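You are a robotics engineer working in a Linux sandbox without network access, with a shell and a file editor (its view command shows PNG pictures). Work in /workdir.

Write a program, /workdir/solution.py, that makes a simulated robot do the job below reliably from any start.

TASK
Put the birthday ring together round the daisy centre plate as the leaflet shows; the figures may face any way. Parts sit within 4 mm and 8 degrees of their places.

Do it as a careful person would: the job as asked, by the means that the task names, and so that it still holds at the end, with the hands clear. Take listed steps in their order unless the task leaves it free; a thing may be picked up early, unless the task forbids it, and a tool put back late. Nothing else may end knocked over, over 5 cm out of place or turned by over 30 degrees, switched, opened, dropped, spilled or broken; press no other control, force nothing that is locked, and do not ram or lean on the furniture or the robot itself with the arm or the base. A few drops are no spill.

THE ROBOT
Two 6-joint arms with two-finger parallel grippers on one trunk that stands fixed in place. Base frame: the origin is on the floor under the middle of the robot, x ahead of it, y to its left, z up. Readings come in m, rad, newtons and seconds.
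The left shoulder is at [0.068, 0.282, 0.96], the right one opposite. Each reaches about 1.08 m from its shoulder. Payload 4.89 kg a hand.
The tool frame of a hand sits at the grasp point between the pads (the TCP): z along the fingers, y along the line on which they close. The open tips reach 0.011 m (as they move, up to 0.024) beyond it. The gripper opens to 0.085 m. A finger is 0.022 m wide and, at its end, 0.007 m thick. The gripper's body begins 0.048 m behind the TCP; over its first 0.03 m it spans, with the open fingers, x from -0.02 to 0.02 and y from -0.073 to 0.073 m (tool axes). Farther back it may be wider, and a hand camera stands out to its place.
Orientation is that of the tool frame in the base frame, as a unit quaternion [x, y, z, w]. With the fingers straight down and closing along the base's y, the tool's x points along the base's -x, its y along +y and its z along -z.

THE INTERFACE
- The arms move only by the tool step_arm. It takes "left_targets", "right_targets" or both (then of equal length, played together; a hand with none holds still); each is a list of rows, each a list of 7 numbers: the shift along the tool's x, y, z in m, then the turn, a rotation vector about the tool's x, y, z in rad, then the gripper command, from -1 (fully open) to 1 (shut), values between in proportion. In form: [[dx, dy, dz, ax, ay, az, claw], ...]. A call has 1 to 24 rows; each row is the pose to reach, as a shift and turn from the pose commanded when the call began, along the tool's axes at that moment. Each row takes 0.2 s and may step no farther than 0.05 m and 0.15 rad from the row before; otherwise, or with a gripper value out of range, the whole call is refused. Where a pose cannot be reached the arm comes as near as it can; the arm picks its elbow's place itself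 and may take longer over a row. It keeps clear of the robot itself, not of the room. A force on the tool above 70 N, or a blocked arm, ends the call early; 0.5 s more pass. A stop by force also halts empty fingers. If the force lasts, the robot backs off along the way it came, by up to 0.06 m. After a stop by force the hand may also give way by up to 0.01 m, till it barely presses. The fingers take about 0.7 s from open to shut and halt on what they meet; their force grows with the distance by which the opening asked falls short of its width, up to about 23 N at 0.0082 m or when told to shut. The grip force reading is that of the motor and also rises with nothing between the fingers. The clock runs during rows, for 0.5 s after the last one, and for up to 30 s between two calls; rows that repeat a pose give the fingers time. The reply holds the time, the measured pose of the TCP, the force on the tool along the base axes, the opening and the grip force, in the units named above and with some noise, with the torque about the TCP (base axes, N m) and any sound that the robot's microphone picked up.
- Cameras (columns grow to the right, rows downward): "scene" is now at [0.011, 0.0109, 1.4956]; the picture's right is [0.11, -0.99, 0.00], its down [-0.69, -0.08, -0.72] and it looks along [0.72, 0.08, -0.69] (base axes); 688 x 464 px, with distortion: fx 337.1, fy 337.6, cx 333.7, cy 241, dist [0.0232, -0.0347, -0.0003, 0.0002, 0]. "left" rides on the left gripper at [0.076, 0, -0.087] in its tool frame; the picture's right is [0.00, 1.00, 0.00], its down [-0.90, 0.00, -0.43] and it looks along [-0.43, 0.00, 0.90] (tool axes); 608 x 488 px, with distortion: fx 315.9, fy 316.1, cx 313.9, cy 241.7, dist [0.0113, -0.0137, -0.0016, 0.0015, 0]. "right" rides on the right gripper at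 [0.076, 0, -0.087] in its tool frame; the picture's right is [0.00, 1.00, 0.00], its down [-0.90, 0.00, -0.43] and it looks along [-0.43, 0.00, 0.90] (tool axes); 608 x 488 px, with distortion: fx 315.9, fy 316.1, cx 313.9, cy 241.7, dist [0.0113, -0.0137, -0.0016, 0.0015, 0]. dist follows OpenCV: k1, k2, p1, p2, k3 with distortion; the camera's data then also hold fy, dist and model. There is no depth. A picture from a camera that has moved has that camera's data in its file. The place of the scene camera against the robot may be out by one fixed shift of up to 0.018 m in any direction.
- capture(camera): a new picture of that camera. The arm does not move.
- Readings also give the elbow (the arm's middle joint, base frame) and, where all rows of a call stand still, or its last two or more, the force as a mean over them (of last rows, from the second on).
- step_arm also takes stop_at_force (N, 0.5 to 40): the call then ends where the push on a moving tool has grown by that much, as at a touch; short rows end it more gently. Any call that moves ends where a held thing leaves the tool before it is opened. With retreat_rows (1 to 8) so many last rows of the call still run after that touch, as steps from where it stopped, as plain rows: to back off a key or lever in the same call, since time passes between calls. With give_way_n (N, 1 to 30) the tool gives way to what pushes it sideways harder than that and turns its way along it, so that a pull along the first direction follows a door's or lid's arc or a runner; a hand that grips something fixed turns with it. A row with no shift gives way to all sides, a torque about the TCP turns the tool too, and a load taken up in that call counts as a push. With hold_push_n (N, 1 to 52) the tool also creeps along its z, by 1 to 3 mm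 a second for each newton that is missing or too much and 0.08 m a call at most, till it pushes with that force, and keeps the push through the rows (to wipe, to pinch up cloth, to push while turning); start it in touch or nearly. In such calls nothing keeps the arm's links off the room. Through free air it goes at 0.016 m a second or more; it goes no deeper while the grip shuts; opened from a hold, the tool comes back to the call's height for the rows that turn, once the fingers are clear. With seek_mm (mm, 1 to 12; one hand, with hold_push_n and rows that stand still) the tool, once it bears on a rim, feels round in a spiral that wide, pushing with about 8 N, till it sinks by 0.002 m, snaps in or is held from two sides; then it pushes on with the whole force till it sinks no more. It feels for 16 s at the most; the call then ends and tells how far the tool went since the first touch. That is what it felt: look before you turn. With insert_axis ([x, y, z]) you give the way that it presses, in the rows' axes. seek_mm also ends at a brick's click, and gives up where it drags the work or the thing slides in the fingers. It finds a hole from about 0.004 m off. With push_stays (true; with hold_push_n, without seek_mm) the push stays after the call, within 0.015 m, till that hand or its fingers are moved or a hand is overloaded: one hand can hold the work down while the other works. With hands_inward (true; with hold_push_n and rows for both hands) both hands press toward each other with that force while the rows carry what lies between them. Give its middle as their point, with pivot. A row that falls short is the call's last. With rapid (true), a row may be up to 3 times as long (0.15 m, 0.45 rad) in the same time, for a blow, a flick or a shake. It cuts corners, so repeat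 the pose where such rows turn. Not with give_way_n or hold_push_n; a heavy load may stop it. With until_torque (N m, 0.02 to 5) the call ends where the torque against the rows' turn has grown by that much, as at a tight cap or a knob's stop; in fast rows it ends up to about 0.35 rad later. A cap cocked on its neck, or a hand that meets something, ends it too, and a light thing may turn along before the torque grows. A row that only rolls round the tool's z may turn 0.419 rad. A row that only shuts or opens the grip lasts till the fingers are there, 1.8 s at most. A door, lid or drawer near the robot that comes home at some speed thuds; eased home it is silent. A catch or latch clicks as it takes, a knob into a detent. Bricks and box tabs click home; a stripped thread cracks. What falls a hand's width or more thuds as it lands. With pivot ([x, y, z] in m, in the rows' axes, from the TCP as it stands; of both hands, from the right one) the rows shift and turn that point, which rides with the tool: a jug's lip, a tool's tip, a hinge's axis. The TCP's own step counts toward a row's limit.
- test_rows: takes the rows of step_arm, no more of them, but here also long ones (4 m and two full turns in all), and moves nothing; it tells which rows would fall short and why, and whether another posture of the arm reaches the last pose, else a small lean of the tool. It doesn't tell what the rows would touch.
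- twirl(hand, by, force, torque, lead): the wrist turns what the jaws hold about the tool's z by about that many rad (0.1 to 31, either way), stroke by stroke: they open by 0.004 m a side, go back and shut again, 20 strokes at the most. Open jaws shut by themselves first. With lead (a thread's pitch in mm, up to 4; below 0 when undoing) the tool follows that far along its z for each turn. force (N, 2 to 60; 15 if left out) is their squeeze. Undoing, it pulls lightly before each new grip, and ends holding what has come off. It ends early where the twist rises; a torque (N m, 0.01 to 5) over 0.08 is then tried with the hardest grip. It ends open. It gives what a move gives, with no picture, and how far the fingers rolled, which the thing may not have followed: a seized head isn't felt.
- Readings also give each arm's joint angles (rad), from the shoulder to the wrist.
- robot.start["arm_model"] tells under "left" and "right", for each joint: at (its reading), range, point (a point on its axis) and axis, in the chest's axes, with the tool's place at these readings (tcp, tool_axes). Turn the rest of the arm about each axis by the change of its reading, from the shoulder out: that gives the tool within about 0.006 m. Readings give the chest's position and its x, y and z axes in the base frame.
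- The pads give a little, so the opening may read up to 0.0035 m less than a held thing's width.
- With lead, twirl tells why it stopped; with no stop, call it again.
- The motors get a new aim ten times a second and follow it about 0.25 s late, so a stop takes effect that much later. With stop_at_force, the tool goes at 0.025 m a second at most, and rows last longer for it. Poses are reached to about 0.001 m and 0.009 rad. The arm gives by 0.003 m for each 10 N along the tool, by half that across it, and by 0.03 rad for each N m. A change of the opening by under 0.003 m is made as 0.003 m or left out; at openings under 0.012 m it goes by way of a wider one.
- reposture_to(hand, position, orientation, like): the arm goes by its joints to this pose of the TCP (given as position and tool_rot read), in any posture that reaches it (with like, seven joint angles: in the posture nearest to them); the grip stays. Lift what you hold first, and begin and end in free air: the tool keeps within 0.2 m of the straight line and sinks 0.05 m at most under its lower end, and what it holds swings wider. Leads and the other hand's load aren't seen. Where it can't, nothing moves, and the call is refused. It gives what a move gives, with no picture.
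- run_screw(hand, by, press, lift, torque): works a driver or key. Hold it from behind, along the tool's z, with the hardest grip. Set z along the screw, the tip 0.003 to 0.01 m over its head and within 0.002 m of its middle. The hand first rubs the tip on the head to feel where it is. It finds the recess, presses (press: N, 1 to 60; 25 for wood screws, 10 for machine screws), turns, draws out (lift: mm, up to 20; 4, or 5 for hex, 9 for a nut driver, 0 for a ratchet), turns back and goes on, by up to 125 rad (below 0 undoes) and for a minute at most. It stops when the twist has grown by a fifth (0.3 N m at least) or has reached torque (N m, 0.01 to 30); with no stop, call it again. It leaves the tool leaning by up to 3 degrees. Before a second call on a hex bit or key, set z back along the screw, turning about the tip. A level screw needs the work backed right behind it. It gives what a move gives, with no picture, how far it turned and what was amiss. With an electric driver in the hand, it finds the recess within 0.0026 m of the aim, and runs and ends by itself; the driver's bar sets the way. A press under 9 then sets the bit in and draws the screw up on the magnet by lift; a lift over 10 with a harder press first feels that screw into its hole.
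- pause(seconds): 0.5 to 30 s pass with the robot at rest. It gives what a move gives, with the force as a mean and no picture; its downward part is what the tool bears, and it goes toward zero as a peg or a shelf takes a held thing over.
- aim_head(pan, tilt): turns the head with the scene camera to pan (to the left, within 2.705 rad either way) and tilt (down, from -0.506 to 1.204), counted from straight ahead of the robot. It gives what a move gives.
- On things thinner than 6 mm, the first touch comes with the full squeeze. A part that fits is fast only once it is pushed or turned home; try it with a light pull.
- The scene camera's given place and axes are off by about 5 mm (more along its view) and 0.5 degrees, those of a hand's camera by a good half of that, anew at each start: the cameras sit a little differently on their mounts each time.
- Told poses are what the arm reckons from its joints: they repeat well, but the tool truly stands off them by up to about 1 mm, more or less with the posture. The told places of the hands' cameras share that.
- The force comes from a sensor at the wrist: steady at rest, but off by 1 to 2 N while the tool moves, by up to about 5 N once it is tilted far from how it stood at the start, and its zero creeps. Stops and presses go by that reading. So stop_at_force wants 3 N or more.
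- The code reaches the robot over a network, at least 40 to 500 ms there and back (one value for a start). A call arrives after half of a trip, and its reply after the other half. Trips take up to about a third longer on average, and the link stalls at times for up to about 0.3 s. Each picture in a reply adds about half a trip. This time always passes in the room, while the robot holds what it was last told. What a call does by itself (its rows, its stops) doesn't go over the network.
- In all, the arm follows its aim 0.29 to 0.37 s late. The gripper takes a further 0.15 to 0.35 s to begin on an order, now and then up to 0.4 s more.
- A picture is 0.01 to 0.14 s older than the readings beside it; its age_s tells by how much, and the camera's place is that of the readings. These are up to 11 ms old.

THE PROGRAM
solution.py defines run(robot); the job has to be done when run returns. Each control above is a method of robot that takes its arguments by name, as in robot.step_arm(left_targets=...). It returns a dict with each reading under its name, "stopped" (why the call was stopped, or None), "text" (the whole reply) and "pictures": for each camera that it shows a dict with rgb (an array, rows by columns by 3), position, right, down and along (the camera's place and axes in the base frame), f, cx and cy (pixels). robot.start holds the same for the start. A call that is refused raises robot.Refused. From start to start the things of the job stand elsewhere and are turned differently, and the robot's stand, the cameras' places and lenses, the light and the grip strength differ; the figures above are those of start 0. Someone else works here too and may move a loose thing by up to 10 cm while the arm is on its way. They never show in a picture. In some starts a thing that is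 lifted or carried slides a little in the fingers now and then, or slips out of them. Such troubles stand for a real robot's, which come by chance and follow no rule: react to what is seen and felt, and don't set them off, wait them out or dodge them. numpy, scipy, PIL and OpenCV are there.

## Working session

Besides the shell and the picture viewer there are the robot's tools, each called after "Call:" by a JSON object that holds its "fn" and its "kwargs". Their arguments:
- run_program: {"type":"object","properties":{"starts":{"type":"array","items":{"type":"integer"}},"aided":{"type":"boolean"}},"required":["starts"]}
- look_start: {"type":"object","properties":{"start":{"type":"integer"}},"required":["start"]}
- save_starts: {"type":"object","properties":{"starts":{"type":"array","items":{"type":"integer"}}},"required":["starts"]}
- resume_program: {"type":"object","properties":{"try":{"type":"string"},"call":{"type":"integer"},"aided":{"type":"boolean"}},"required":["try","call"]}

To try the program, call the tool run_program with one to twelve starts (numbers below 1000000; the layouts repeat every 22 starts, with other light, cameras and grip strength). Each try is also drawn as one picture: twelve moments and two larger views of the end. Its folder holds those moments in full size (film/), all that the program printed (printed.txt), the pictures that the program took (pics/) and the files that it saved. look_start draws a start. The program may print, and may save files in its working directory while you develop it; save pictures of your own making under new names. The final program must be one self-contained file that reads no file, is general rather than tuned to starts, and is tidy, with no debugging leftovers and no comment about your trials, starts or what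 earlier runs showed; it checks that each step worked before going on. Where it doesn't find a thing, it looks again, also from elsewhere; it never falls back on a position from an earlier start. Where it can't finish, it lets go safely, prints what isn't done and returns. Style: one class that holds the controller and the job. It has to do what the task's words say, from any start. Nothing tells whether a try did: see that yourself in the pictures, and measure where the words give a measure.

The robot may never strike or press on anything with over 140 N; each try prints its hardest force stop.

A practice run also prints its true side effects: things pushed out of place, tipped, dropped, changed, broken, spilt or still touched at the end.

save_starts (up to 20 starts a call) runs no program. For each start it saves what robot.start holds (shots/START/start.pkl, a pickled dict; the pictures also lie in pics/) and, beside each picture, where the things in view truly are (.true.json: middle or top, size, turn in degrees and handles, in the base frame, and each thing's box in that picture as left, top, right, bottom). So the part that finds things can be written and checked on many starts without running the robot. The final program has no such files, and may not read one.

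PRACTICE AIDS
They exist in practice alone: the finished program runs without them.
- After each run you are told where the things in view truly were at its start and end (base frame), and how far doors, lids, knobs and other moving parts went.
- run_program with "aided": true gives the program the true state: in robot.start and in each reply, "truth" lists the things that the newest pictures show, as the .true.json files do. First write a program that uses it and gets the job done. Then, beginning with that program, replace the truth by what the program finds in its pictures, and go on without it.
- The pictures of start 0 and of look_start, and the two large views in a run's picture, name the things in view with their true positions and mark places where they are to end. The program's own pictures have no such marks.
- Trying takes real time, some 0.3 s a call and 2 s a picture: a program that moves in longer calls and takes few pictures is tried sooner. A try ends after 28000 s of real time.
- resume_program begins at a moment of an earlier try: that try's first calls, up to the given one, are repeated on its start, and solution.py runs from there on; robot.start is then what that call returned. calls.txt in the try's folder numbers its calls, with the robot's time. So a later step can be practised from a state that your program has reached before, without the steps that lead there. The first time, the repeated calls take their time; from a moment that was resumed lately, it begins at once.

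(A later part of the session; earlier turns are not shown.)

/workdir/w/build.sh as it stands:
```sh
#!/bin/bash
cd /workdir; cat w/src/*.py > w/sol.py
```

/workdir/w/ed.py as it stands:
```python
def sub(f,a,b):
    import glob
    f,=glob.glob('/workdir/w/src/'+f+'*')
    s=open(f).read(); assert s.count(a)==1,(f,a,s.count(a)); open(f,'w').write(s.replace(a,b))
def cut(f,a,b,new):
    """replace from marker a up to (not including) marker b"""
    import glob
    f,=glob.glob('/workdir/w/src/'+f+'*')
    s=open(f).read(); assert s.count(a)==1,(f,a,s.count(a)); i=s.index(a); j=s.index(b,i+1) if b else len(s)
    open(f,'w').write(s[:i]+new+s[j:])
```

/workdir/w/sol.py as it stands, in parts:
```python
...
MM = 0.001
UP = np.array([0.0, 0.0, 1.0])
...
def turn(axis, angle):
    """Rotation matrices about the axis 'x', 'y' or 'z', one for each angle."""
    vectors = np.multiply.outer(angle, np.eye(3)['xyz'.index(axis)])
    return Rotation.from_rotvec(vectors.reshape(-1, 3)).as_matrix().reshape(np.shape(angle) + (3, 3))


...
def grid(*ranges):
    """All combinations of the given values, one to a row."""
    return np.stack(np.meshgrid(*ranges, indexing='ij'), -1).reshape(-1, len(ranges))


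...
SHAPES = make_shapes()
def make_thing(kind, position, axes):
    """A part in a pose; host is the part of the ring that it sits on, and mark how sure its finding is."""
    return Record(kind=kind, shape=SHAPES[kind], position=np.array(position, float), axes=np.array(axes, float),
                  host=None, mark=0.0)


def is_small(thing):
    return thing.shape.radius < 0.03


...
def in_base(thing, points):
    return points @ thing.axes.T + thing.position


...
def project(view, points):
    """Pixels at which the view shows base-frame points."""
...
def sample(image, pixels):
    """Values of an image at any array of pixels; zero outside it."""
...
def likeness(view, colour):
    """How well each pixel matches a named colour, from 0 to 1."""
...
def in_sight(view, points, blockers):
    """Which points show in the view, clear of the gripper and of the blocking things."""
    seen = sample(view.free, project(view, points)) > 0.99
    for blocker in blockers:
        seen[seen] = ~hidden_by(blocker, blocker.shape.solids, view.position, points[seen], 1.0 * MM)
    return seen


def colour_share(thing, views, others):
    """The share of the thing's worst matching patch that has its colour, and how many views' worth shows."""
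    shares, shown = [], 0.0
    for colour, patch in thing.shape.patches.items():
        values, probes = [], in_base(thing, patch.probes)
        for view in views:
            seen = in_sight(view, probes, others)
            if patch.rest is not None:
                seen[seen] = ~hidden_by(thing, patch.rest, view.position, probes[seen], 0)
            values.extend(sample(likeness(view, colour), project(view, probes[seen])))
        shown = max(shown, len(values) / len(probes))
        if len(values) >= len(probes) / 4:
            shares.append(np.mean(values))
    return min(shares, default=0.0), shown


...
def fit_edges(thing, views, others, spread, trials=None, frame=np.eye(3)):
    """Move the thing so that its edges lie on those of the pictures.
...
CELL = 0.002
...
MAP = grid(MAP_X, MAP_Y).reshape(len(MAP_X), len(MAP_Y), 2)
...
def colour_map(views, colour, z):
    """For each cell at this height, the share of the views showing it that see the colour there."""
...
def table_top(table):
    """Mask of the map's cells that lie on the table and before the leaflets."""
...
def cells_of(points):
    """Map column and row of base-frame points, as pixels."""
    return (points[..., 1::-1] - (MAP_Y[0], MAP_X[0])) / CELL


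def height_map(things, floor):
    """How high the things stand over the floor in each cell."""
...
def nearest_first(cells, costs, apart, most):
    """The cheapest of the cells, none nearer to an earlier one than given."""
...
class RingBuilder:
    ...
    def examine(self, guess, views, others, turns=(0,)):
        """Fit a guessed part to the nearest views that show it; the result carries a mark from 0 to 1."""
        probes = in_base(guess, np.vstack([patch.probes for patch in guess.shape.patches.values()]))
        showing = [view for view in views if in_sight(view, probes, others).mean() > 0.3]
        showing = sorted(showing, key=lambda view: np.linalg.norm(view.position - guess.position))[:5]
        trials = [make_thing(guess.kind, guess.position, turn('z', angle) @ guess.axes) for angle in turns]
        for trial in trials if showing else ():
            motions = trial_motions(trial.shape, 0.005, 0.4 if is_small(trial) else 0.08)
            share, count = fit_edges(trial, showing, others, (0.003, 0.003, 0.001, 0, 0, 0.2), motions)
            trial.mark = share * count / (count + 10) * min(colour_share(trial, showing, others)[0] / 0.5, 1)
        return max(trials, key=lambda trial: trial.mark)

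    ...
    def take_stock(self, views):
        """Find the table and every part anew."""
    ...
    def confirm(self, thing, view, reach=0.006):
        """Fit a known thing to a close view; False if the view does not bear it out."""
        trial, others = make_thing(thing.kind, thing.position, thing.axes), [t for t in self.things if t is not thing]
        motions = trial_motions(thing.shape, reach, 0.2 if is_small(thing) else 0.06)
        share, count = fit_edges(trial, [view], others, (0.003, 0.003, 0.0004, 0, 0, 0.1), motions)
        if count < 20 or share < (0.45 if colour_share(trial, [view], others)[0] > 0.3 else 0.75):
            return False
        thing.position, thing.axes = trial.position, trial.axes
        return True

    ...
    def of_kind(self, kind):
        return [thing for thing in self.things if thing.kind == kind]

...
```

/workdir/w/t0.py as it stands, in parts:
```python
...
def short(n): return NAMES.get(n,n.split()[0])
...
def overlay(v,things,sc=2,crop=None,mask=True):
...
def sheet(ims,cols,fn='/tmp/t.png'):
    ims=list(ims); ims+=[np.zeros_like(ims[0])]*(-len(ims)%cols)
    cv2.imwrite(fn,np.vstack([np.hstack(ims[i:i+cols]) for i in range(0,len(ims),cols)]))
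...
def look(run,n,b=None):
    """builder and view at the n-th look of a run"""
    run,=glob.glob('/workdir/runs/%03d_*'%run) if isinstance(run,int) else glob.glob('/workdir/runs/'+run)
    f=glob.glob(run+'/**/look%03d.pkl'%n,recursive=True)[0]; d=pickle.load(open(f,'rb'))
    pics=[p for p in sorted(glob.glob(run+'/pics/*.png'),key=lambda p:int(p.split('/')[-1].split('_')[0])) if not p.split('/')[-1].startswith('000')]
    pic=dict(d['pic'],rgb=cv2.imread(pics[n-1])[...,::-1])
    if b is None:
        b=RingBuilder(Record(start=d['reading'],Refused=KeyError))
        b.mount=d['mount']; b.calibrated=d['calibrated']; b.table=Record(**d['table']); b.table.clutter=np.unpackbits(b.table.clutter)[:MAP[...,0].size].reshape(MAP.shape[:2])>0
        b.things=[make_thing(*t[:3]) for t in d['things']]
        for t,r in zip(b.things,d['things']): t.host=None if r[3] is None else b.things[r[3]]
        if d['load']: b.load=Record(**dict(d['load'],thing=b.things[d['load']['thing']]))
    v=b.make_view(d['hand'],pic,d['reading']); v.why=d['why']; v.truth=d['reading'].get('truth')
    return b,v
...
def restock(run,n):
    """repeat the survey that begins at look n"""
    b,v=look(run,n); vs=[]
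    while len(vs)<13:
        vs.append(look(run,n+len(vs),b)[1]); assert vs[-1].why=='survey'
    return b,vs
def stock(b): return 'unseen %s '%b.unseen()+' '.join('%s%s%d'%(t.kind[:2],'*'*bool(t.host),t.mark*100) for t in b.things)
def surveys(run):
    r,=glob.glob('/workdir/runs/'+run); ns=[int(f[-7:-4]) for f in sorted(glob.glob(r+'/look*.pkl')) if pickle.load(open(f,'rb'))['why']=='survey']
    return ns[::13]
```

View /tmp/t.png

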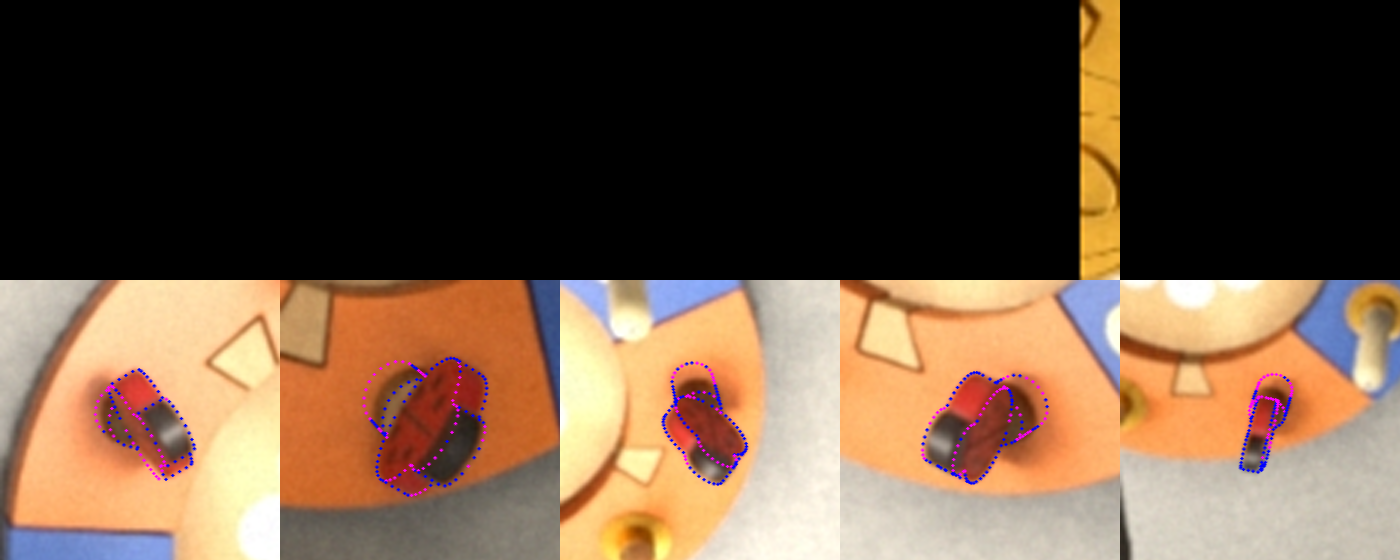

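```bash
cd /workdir/w; cp -r src /tmp/src_015; python - <<'EOF'
from ed import *
sub('30',"""    \"\"\"The share of the thing's worst matching patch that has its colour, and how many views' worth shows.\"\"\"
    shares, shown = [], 0.0
""","""    \"\"\"The share of the thing's worst matching patch that has its colour; patches that hardly show are left out.\"\"\"
    shares = []
""")
sub('30',"""        shown = max(shown, len(values) / len(probes))
        if len(values) >= len(probes) / 4:
            shares.append(np.mean(values))
    return min(shares, default=0.0), shown
""","""        if len(values) >= len(probes) * len(views) / 4:
            shares.append(np.mean(values))
    return min(shares, default=0.0)
""")
sub('60',"colour_share(trial, showing, others)[0]","colour_share(trial, showing, others)")
sub('60',"colour_share(trial, [view], others)[0]","colour_share(trial, [view], others)")
EOF
cat > src/37_strays.py <<'EOF'
# ------------------------------------------------------------------------------------- parts that have fallen

DIRECTIONS = 8              # in which edges are told apart
SEARCH_REACH, SEARCH_STEP = 0.028, 0.002


def leaning(yaw, lean, spin):
    """Axes of a part that is spun about its own axis and then leans toward the bearing yaw."""
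    return turn('z', yaw) @ turn('y', lean) @ turn('z', spin)


def spins(shape):
    """A flat figure may lean on its edge or on its face."""
    return (0.0, np.pi / 2) if shape.folds else (0.0,)


def attitudes(shape):
    """Axes for every way in which a small part may stand, lean or lie, a few millimetres apart at its ends."""
    step = 0.0065 / max(shape.height / 2, 1.2 * shape.radius)
    steepest = np.pi if shape.height < 2 * shape.radius else 2.15
    angles = [(yaw, 0.0, 0.0) for yaw in (np.arange(0, np.pi, 0.35) if shape.folds else [0.0])]
    for lean in np.linspace(0, steepest, int(steepest / step) + 2)[1:]:
        yaws = np.linspace(0, 2 * np.pi, int(2 * np.pi * np.sin(lean) / step) + 1, endpoint=False)
        angles += [(yaw, lean, spin) for yaw in yaws for spin in spins(shape)]
    return leaning(*np.transpose(angles))


def colour_spots(views, colour, table, most):
    """Places over the table where the views agree on a small patch of the colour, the plainest first."""
    response = np.zeros(MAP.shape[:2], np.float32)
    for z in table.z + np.arange(0.006, 0.04, 0.008):
        seen = colour_map(views, colour, z)
        response = np.maximum(response, cv2.blur(seen, (4, 4)) - cv2.blur(seen, (21, 21)))
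    costs = np.where(table_top(table) & (response > 0.15), -response, np.inf)
    return nearest_first(MAP.reshape(-1, 2), costs.ravel(), SEARCH_REACH, most)


def evidence_maps(view, colours):
    """Pictures of how strongly edges run in each direction, then of the likeness to each colour."""
    dx, dy = (cv2.Sobel(cv2.GaussianBlur(view.rgb, (0, 0), 0.7), -1, *order) / 8 for order in ((1, 0), (0, 1)))
    contrast = np.array([np.linalg.norm(dy * np.cos(angle) - dx * np.sin(angle), axis=-1)
                         for angle in np.arange(DIRECTIONS) * np.pi / DIRECTIONS], np.float32)
    strength = contrast / (contrast + 10)
    maps = [*(strength - np.roll(strength, DIRECTIONS // 2, 0)), *(0.3 * likeness(view, colour) for colour in colours)]
    return np.array([cv2.GaussianBlur(image * view.free, (0, 0), 1.2) for image in maps])


def template(thing, view):
    """Rows (column, row, evidence map) of the thing's outline and colours, counted from its middle's pixel."""
    edges = thing.shape.edges
    toward = (view.position - thing.position) @ thing.axes - edges[:, :3]
    edges = edges[((toward * edges[:, 6:9]).sum(1) > 0) != ((toward * edges[:, 9:12]).sum(1) > 0)]
    edges = edges[np.linspace(0, len(edges) - 1, 48).astype(int)]
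    probes = [patch.probes[2::5] for patch in thing.shape.patches.values()]
    points = np.vstack([edges[:, :3] + 1e-4 * edges[:, 3:6], edges[:, :3], *probes, UP * thing.shape.height / 2])
    pixels = project(view, in_base(thing, points))
    dx, dy = (pixels[:48] - pixels[48:96]).T
    maps = [np.round(np.arctan2(dy, dx) * DIRECTIONS / np.pi) % DIRECTIONS]
    maps += [np.full(len(patch), DIRECTIONS + i) for i, patch in enumerate(probes)]
    return np.round(np.c_[pixels[48:-1] - pixels[-1], np.concatenate(maps)]).astype(int)


def search_poses(kind, spot, views, floor, supports, most):
    """The poses near a spot, in any attitude, that best match the views; supports maps the heights to rest on."""
    shape = SHAPES[kind]
    across = np.arange(-SEARCH_REACH, SEARCH_REACH + 1e-6, SEARCH_STEP)
    centres = grid(spot[0] + across, spot[1] + across, floor + np.arange(0.004, 0.058, SEARCH_STEP))
    centre = np.array([*spot, floor + 0.02])
    spread = np.ones((2 * int(shape.height / 2 / CELL) + 1,) * 2, np.uint8)
    highest = floor + sample(cv2.dilate(supports, spread), cells_of(centres)) + SEARCH_STEP
    lookups = []
    for view in views:
        pixels = np.round(project(view, centres)).astype(int)
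        low, size = pixels.min(0), np.ptp(pixels, axis=0) + 1
        shift = np.float32([[1, 0, 100 - low[0]], [0, 1, 100 - low[1]]])
        crops = [cv2.warpAffine(image, shift, size + 200) for image in evidence_maps(view, shape.patches)]
        lookups.append((np.lib.stride_tricks.sliding_window_view(crops, size[::-1], (1, 2)), pixels - low))
    poses = []
    for axes in attitudes(shape):
        pose = make_thing(kind, centre - axes[:, 2] * shape.height / 2, axes)
        lowest = centres[:, 2] + in_base(pose, shape.points)[:, 2].min() - centre[2]
        allowed = np.flatnonzero((lowest > floor - SEARCH_STEP) & (lowest < highest))
        scores = np.zeros(len(allowed))
        for view, (windows, pixels) in zip(views, lookups):
            columns, rows, maps = np.clip(template(pose, view), -100, 100).T
            scores += windows[maps, rows + 100, columns + 100].mean(0)[pixels[allowed, 1], pixels[allowed, 0]]
        pose.position += centres[allowed[scores.argmax()]] - centre
        poses.append((scores.max(), pose))
    return [pose for _, pose in sorted(poses, key=lambda pair: -pair[0])[:most]]


EOF
./build.sh
cat > t17.py <<'EOF'
from t0 import *
import os
MID={'holder': 12, 'candle': 34.5, 'fir': 31, 'heart': 24, 'daisy': 26.5, 'ladybird': 29.5}
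def all_truth(vs):
    out=[]
    for v in vs:
        for t in v.truth:
            k=short(t['name'])
            if k in MID and not any(o[0]==k and np.linalg.norm(o[1]-t['centre'])<.004 for o in out): out.append((k,np.array(t['centre']),t['tilt']))
    return out
def centre(t): return in_base(t,UP*MID[t.kind]*MM)
def lean(t): return np.degrees(np.arccos(min(t.axes[2,2],1)))
RUNS=['016_start3','016_start4','016_start6','016_start7','017_start9','017_start12','017_start13','017_start14']
if __name__=='__main__':
  for r in [RUNS[int(a)] for a in sys.argv[1:]]:
    b,vs=restock(r,surveys(r)[-1]); free=[v.free for v in vs]; b.take_stock(vs)
    for v,f in zip(vs,free): v.free=f
    print(r,stock(b))
    sup=height_map([t for t in b.things if not is_small(t)],b.table.z); spots={}
    for k,c,tilt in all_truth(vs):
        if any(np.linalg.norm(centre(t)-c)<.004 for t in b.of_kind(k)) or c[2]<.7: continue
        t0=time.time()
        if k not in spots: spots[k]=colour_spots(vs,SHAPES[k].colour,b.table,30)
        rank=[i for i,s in enumerate(spots[k]) if np.abs(s-c[:2]).max()<.027]
        spot=spots[k][rank[0]] if rank else c[:2]+.012
        t1=time.time(); p=np.array([*spot,b.table.z+.02])
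        sh=sorted([v for v in vs if in_sight(v,p[None],[])[0]],key=lambda v:np.linalg.norm(v.position-p))[:6]
        ps=search_poses(k,spot,sh,b.table.z,sup,6); t2=time.time(); res=[]
        for t in ps:
            for _ in range(2): share,count=fit_edges(t,sh,b.things,(0.003,0.003,0.003,.2,.2,.2))
            t.mark=share*count/(count+10)*min(colour_share(t,sh,b.things)/.5,1)
        best=max(ps,key=lambda t:t.mark)
        print(' ',k,c,tilt,'rank',rank[:1],'%.1f %.1f %.1f'%(t1-t0,t2-t1,time.time()-t2),'best',(centre(best)-c)*1000,'%.0f'%lean(best),' '.join('%d/%.0f/%.0f'%(t.mark*100,np.linalg.norm(centre(t)-c)*1000,lean(t)) for t in ps),flush=True)
EOF
export OMP_NUM_THREADS=1 OPENBLAS_NUM_THREADS=1; python t17.py 0 1 2 3 4 > /tmp/o1 2>&1 & python t17.py 5 6 7 > /tmp/o2 2>&1; wait; cat /tmp/o1 /tmp/o2
```

```text
016_start3 unseen ['rack', 'plate', 'yellow', 'orange', 'blue', 'green', 'holder', 'fir', 'heart', 'ladybird', 'daisy', 'candle'] 
  holder [0.95 0.08 0.75] 64 rank [18] 0.3 0.3 0.1 best [  8.59 -39.35   5.33] 87 4/39/118 10/41/119 3/36/170 10/37/41 3/36/168 12/41/87
  candle [ 0.83 -0.05  0.78] 0 rank [] 0.3 1.0 0.2 best [ 24.4   25.51 -10.02] 42 10/37/42 8/33/37 6/48/122 0/35/42 6/39/58 5/35/51
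  heart [ 0.95 -0.29  0.76] 0 rank [] 0.3 0.9 0.2 best [ -2.77   3.84 -14.5 ] 75 0/15/75 0/21/39 0/21/99 0/23/103 0/21/37 0/9/8
  holder [ 0.63 -0.17  0.75] 0 rank [] 0.0 0.5 0.1 best [1.66 2.13 0.34] 80 4/7/52 1/11/81 0/9/125 1/9/118 0/22/103 4/3/80
  candle [ 0.84 -0.1   0.78] 0 rank [] 0.0 1.0 0.2 best [21.48 37.04 -0.85] 37 0/16/45 0/2/29 0/6/27 2/43/37 2/46/55 0/20/121
  daisy [ 0.74 -0.33  0.75] 97 rank [] 0.4 1.2 0.3 best [26.45 -1.93 22.95] 123 8/32/47 6/35/50 3/42/34 5/39/25 9/35/123 7/29/121
  holder [ 0.62 -0.11  0.75] 0 rank [] 0.0 0.5 0.1 best [-4.06 38.1  -0.33] 28 5/37/8 5/37/22 4/37/171 6/38/28 5/38/15 4/35/159
  candle [ 0.84 -0.16  0.78] 0 rank [] 0.0 1.0 0.2 best [ -0.74   3.36 -10.42] 53 0/39/33 0/41/30 0/39/37 0/11/53 0/42/119 0/37/43
  ladybird [0.9  0.14 0.77] 0 rank [] 0.3 1.3 0.2 best [-16.2   -6.5    3.65] 35 0/18/106 0/18/35 0/17/99 0/16/4 0/27/81 0/19/128
  holder [ 1.04 -0.22  0.75] 64 rank [] 0.0 0.6 0.2 best [ -9.15 -12.03   0.63] 54 0/1/65 0/43/82 0/15/54 0/17/49 0/27/112 0/36/98
  candle [ 0.85 -0.21  0.78] 0 rank [] 0.0 0.9 0.1 best [25.31 27.4  -4.51] 33 0/29/24 0/39/15 1/38/33 0/28/34 0/31/19 0/20/20
  fir [0.87 0.02 0.77] 0 rank [] 0.4 1.1 0.2 best [ 37.88 -13.24 -14.04] 65 0/43/65 0/39/123 0/16/12 0/42/15 0/23/11 0/29/78
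016_start4 unseen ['rack', 'plate', 'yellow', 'orange', 'blue', 'green', 'holder', 'fir', 'heart', 'ladybird', 'daisy', 'candle'] 
  holder [ 0.94 -0.02  0.75] 0 rank [] 0.3 0.5 0.1 best [-15.68  37.83  -2.44] 114 0/7/77 0/6/100 2/41/114 0/12/102 0/11/103 0/8/80
  candle [ 0.8  -0.06  0.78] 0 rank [] 0.4 1.2 0.2 best [24.82 41.78 -6.87] 21 2/17/8 2/16/2 2/16/11 0/18/28 2/43/93 5/49/21
  heart [0.66 0.04 0.76] 0 rank [] 0.2 1.2 0.2 best [ -4.74 -16.23   0.85] 9 0/17/9 0/15/18 0/17/32 0/18/21 0/8/33 0/18/128
  holder [ 0.86 -0.07  0.75] 64 rank [] 0.0 0.6 0.2 best [31.96 -9.75 -0.32] 157 0/18/135 0/21/44 0/38/20 1/33/157 0/17/33 0/18/142
  candle [ 0.79 -0.12  0.78] 0 rank [] 0.0 1.0 0.2 best [  7.22 -16.82  -7.67] 33 2/30/51 2/28/57 2/22/41 4/29/43 3/23/45 6/20/33
  daisy [ 0.9  -0.11  0.77] 0 rank [] 0.4 1.2 0.3 best [-16.83  40.07  -5.29] 135 8/23/109 11/44/135 8/13/118 11/44/96 8/21/126 8/22/121
  holder [0.62 0.13 0.75] 0 rank [11] 0.0 0.5 0.1 best [-7.39  1.93  3.06] 67 5/4/151 7/6/138 8/8/67 4/5/170 8/3/18 7/5/7
  candle [ 0.78 -0.17  0.78] 0 rank [] 0.0 1.0 0.2 best [ 5.14 32.37 -9.27] 43 8/36/28 4/31/41 2/27/40 10/34/43 4/38/32 6/20/34
  ladybird [ 1.01 -0.19  0.77] 0 rank [] 0.2 1.6 0.2 best [ 13.07  39.41 -15.64] 103 0/44/103 0/45/100 0/44/38 0/44/95 0/47/111 0/50/92
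  holder [0.72 0.06 0.75] 64 rank [] 0.0 0.7 0.2 best [-15.93  13.59   2.4 ] 24 8/21/24 8/20/9 8/23/97 7/20/38 6/17/56 7/21/6
  candle [ 0.78 -0.22  0.78] 0 rank [] 0.0 0.9 0.1 best [14.94 -6.37 -8.51] 39 2/18/40 2/18/39 0/23/35 0/29/36 0/32/73 0/26/20
016_start6 unseen ['rack', 'plate', 'yellow', 'orange', 'blue', 'green', 'holder', 'fir', 'heart', 'ladybird', 'daisy', 'candle'] 
  holder [ 0.83 -0.32  0.75] 0 rank [] 0.4 0.4 0.1 best [-16.26  16.23   3.56] 12 0/10/42 0/6/42 0/23/12 0/27/79 0/20/168 0/30/116
  candle [ 0.83 -0.1   0.78] 0 rank [] 0.4 1.1 0.1 best [ 32.1    4.69 -10.02] 45 2/39/89 5/34/45 2/27/55 2/39/86 2/38/84 2/38/93
  heart [0.94 0.22 0.76] 0 rank [] 0.2 1.0 0.2 best [-11.95  31.74  -1.97] 49 0/34/49 0/18/58 0/11/30 0/29/112 0/17/66 0/29/113
  holder [0.66 0.22 0.75] 0 rank [] 0.0 0.6 0.2 best [ 7.56 35.93  0.18] 42 0/14/96 0/46/46 0/11/95 0/16/86 0/25/60 0/37/42
  candle [ 0.82 -0.15  0.78] 0 rank [] 0.0 1.0 0.2 best [34.28 -7.33 -5.86] 34 7/36/34 2/56/113 3/46/67 2/53/100 4/54/44 2/53/59
  daisy [0.97 0.01 0.77] 0 rank [] 0.4 0.5 0.1 best [15.59 41.98  2.76] 29 0/21/51 0/28/38 0/31/94 0/19/39 0/25/58 4/45/29
  holder [0.67 0.04 0.75] 64 rank [] 0.0 0.6 0.2 best [13.32 39.34  1.45] 54 0/14/55 0/37/82 1/37/58 2/42/54 0/35/102 0/14/38
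  candle [ 0.8  -0.2   0.78] 0 rank [] 0.0 0.9 0.1 best [-12.12  38.1   -8.92] 37 0/17/29 8/41/35 6/52/16 12/41/37 1/31/122 4/33/38
  ladybird [0.78 0.22 0.77] 0 rank [] 0.2 1.6 0.2 best [ 26.49 -13.65 -11.82] 121 0/32/121 0/33/101 0/32/99 0/26/92 0/40/116 0/25/106
  holder [0.62 0.06 0.75] 0 rank [] 0.0 0.6 0.2 best [29.49 31.62 -2.59] 14 0/33/141 0/39/20 0/27/147 0/41/52 0/43/14 0/40/119
  candle [ 0.79 -0.25  0.78] 0 rank [] 0.0 0.8 0.1 best [-11.96  12.65 -10.97] 41 0/35/70 0/39/11 0/43/28 1/21/41 0/21/125 0/16/63
  fir [1.02 0.04 0.77] 0 rank [] 0.2 0.4 0.1 best [-11.48  24.94  -9.48] 60 0/29/60 0/28/63 0/28/32 0/28/61 0/28/32 0/28/126
016_start7 unseen ['rack', 'plate', 'yellow', 'orange', 'blue', 'green', 'holder', 'fir', 'heart', 'ladybird', 'daisy', 'candle'] 
  holder [ 0.69 -0.05  0.75] 0 rank [] 0.3 0.6 0.2 best [-5.38 24.13 -0.05] 147 4/41/94 1/33/77 0/41/120 1/45/65 5/25/147 2/36/117
  candle [ 0.86 -0.02  0.78] 0 rank [] 0.3 1.2 0.1 best [ 29.71 -16.48  -0.92] 14 1/27/10 0/34/22 1/34/20 1/32/38 1/34/14 1/33/52
  heart [ 0.77 -0.23  0.76] 0 rank [] 0.2 0.7 0.1 best [14.07 40.72  2.64] 38 0/43/38 0/42/59 0/36/108 0/42/105 0/56/120 0/33/38
  holder [ 0.94 -0.06  0.75] 0 rank [] 0.0 0.6 0.1 best [29.96 16.37 -3.07] 7 0/34/7 0/32/32 0/18/91 0/33/122 0/33/176 0/34/157
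  candle [ 0.86 -0.07  0.78] 0 rank [] 0.0 1.2 0.2 best [ 6.74 22.71 -7.27] 19 8/26/19 9/25/19 6/20/21 7/24/25 7/26/34 8/11/19
  daisy [1.   0.13 0.75] 76 rank [] 0.3 0.9 0.2 best [22.13 27.86 15.35] 118 5/39/117 4/31/114 9/39/118 7/41/125 7/40/115 6/39/123
  holder [ 0.91 -0.06  0.75] 0 rank [] 0.0 0.6 0.2 best [33.38  0.4  -5.51] 22 0/46/81 0/8/17 0/37/129 0/49/94 0/48/81 0/34/22
  candle [ 0.86 -0.12  0.78] 0 rank [] 0.0 1.1 0.1 best [ -7.99 -15.21  -0.97] 28 1/19/40 0/11/41 2/18/41 1/20/38 2/22/40 3/17/28
  ladybird [0.64 0.01 0.77] 0 rank [] 0.2 1.6 0.2 best [ 18.3   31.73 -11.26] 103 4/38/103 1/40/59 3/31/130 2/39/72 1/37/63 0/22/38
  holder [ 0.82 -0.27  0.75] 0 rank [] 0.0 0.5 0.1 best [17.83 -0.08  6.31] 57 0/42/142 6/19/57 0/43/31 0/44/32 0/44/35 0/42/135
  candle [ 0.86 -0.18  0.78] 0 rank [] 0.0 1.1 0.1 best [16.19  5.93  2.52] 30 6/30/20 11/17/30 0/30/41 1/20/42 6/14/34 9/17/20
017_start9 unseen ['holder', 'fir', 'ladybird', 'daisy', 'candle'] ra94 pl82 ye*88 or*82 bl*88 gr*83 ho*63 ho*89 ho83 he89 ca84 ca78
  candle [ 0.84 -0.07  0.79] 0 rank [1] 0.4 1.2 0.2 best [-0.1   0.29  0.62] 0 0/1/0 0/1/0 0/1/1 0/1/3 0/2/3 0/1/0
  candle [0.69 0.06 0.8 ] 0 rank [11] 0.0 1.2 0.3 best [ 0.33 -0.27  1.19] 0 80/6/0 83/6/0 79/6/0 90/1/0 42/3/15 0/42/85
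  daisy [0.78 0.13 0.79] 0 rank [] 0.3 1.7 0.5 best [-0.48 -0.63  0.28] 0 82/1/0 55/1/1 41/5/1 46/11/10 36/4/12 39/5/3
  holder [0.8  0.16 0.77] 36 rank [6] 0.3 0.6 0.3 best [-0.07 -0.88  0.56] 35 75/1/35 49/6/6 52/3/21 51/7/5 52/2/40 43/2/37
  candle [0.63 0.09 0.8 ] 0 rank [] 0.0 0.9 0.2 best [ 0.09 -0.4   1.25] 0 90/1/0 91/1/1 91/1/0 50/0/18 91/1/1 91/1/0
  ladybird [0.75 0.07 0.79] 0 rank [8] 0.2 1.9 0.4 best [0.02 0.2  0.62] 0 81/1/0 33/6/1 19/14/1 32/4/3 42/5/2 27/12/10
017_start12 unseen ['holder', 'fir', 'heart', 'daisy', 'candle'] ra88 pl91 ye92 or97 bl94 gr94 ho84 ho79 ho72 la82 ca77 ca77
  candle [0.99 0.05 0.75] 90 rank [19] 0.4 0.5 0.1 best [-3.3   2.26  0.65] 89 44/4/89 43/1/91 45/4/89 43/4/89 42/1/91 43/1/90
  heart [ 1.04 -0.13  0.75] 98 rank [0] 0.2 1.0 0.3 best [ 0.29 -0.41 -1.76] 96 50/2/96 23/9/78 50/2/96 46/1/95 51/2/96 17/10/77
  candle [ 0.83 -0.12  0.79] 0 rank [3] 0.0 1.0 0.2 best [ -6.     8.82 -14.56] 31 0/0/1 0/11/10 0/0/0 0/2/5 0/1/0 0/18/31
  daisy [ 0.62 -0.05  0.75] 97 rank [2] 0.4 1.1 0.4 best [-0.77 -0.1  -1.57] 97 74/2/96 60/1/88 60/2/85 73/2/95 74/2/97 37/2/107
  holder [ 0.72 -0.05  0.77] 64 rank [1] 0.4 0.6 0.3 best [ 0.91 -0.27 -2.35] 64 71/3/64 46/5/163 49/9/32 55/3/161 53/7/17 50/5/151
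  candle [ 0.84 -0.18  0.79] 0 rank [1] 0.0 1.0 0.3 best [ 28.13  15.01 -28.55] 109 0/1/1 0/1/1 0/3/5 0/1/1 1/43/109 0/59/94
  candle [ 0.9  -0.24  0.76] 112 rank [9] 0.0 0.9 0.2 best [-3.19  0.49 -0.14] 69 19/3/70 19/3/70 16/3/110 17/3/110 20/3/69 16/3/110
  fir [ 0.69 -0.12  0.75] 79 rank [0] 0.3 0.7 0.3 best [ 0.02 -0.07 -1.38] 77 69/1/77 70/1/77 70/1/76 48/2/111 46/6/93 69/1/76
017_start13 unseen ['holder', 'fir', 'ladybird', 'daisy', 'candle'] ra84 pl92 ye*89 or*82 bl*83 gr*80 ho*85 ho*85 ho78 he85 ca73 ca73
  holder [0.88 0.2  0.77] 37 rank [16] 0.4 0.6 0.3 best [-0.25  1.18  0.08] 37 50/2/38 63/4/143 77/1/37 49/2/144 47/8/27 46/3/161
  candle [ 0.89 -0.08  0.79] 0 rank [1] 0.4 1.2 0.2 best [ 23.75  12.37 -15.91] 40 0/1/1 0/1/4 2/29/51 2/31/40 0/56/90 0/1/4
  candle [ 0.87 -0.13  0.79] 0 rank [4] 0.0 1.1 0.2 best [-1.05 -2.19 -0.33] 7 0/1/0 0/2/6 46/2/7 0/3/5 0/55/87 0/55/90
  daisy [0.85 0.15 0.77] 113 rank [0] 0.4 1.5 0.5 best [-0.71  1.12  0.22] 114 82/1/114 82/1/114 82/1/114 68/1/116 68/1/116 59/1/117
  candle [0.71 0.18 0.8 ] 0 rank [] 0.0 1.1 0.3 best [-0.3  -0.18  0.53] 0 86/1/0 50/3/10 72/2/0 1/45/85 86/1/0 1/46/77
  ladybird [0.94 0.27 0.75] 97 rank [2] 0.3 1.5 0.3 best [-1.01  0.39 -0.25] 95 74/1/95 72/1/97 75/1/95 74/1/95 74/1/95 67/1/99
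  candle [0.77 0.09 0.8 ] 0 rank [] 0.0 1.1 0.4 best [-0.54  0.56  1.18] 1 88/1/1 26/62/91 22/60/98 26/65/89 31/45/38 27/55/39
017_start14 unseen ['holder', 'fir', 'heart', 'ladybird', 'daisy', 'candle'] ra91 pl91 ye93 or94 bl92 gr94 ho88 ho82 ca87 ca79 ca76
  candle [ 0.85 -0.08  0.79] 0 rank [1] 0.4 1.1 0.2 best [-0.3  -0.52 -0.11] 1 0/1/1 0/1/1 0/7/13 0/1/1 0/3/6 0/50/94
  heart [ 0.65 -0.02  0.75] 98 rank [3] 0.2 1.2 0.3 best [ 0.32 -0.53 -0.13] 100 81/1/100 81/1/100 82/1/100 55/2/89 35/4/108 21/9/124
  candle [ 0.85 -0.14  0.79] 0 rank [2] 0.0 1.0 0.2 best [-2.77 -4.66 -4.4 ] 26 0/1/1 0/1/1 0/0/0 0/0/0 0/1/1 10/7/26
  daisy [ 1.   -0.06  0.75] 97 rank [3] 0.3 1.3 0.3 best [ 0.53 -1.54 -0.49] 94 67/2/94 36/14/81 58/2/95 67/2/94 67/2/94 43/10/80
  candle [ 0.85 -0.23  0.76] 90 rank [0] 0.0 0.9 0.2 best [-0.77 -1.66  0.2 ] 90 62/2/90 61/4/90 60/2/90 61/4/90 61/2/90 61/2/90
  ladybird [0.94 0.04 0.75] 97 rank [2] 0.3 0.8 0.2 best [-0.63 -0.45 -0.13] 97 80/1/97 80/1/97 81/1/97 80/1/97 52/2/99 44/5/110
  holder [ 0.67 -0.19  0.75] 64 rank [1] 0.3 0.4 0.2 best [ 0.41 -0.48 -1.34] 61 51/2/153 47/2/154 82/1/61 51/2/32 46/1/167 48/4/17
```

```bash
cd /workdir/w; sed -i "s#if not p.split('/')\[-1\].startswith('000')\]#if not p.split('/')[-1].startswith('000') and 'scene' not in p.split('/')[-1]]#" t0.py; python - <<'EOF'
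from t17 import *
ims=[]
for r,c in (('017_start12',(0.995, 0.054, 0.746)),('017_start12',(0.895, -0.243, 0.757)),('017_start14',(0.853, -0.229, 0.762))):
    b,vs=restock(r,surveys(r)[-1]); c=np.array(c)
    sh=sorted([v for v in vs if in_sight(v,c[None],[])[0]],key=lambda v:np.linalg.norm(v.position-c))[:4]
    for v in sh:
        ims.append(overlay(v,[],3,(c,52),False)); p=project(v,c[None])
        print(r,'%.2f'%np.linalg.norm(v.position-c),[round(float(sample(x,p)[0]),2) for x in v.hsv])
    ims+=[ims[0]*0]*(4-len(sh))
sheet(ims,4)
EOF
```

```text
017_start12 0.36 [68.65, 0.06, 1.39]
017_start12 0.47 [132.82, 0.03, 1.28]
017_start12 0.48 [5.87, 0.03, 1.19]
017_start12 0.31 [55.58, 0.01, 1.18]
017_start12 0.34 [252.38, 0.05, 1.1]
017_start12 0.36 [256.7, 0.04, 1.16]
017_start12 0.44 [166.39, 0.03, 1.03]
017_start14 0.31 [64.19, 0.07, 1.03]
017_start14 0.32 [208.92, 0.04, 1.05]
017_start14 0.34 [45.9, 0.21, 1.28]
017_start14 0.42 [159.37, 0.02, 1.09]
```

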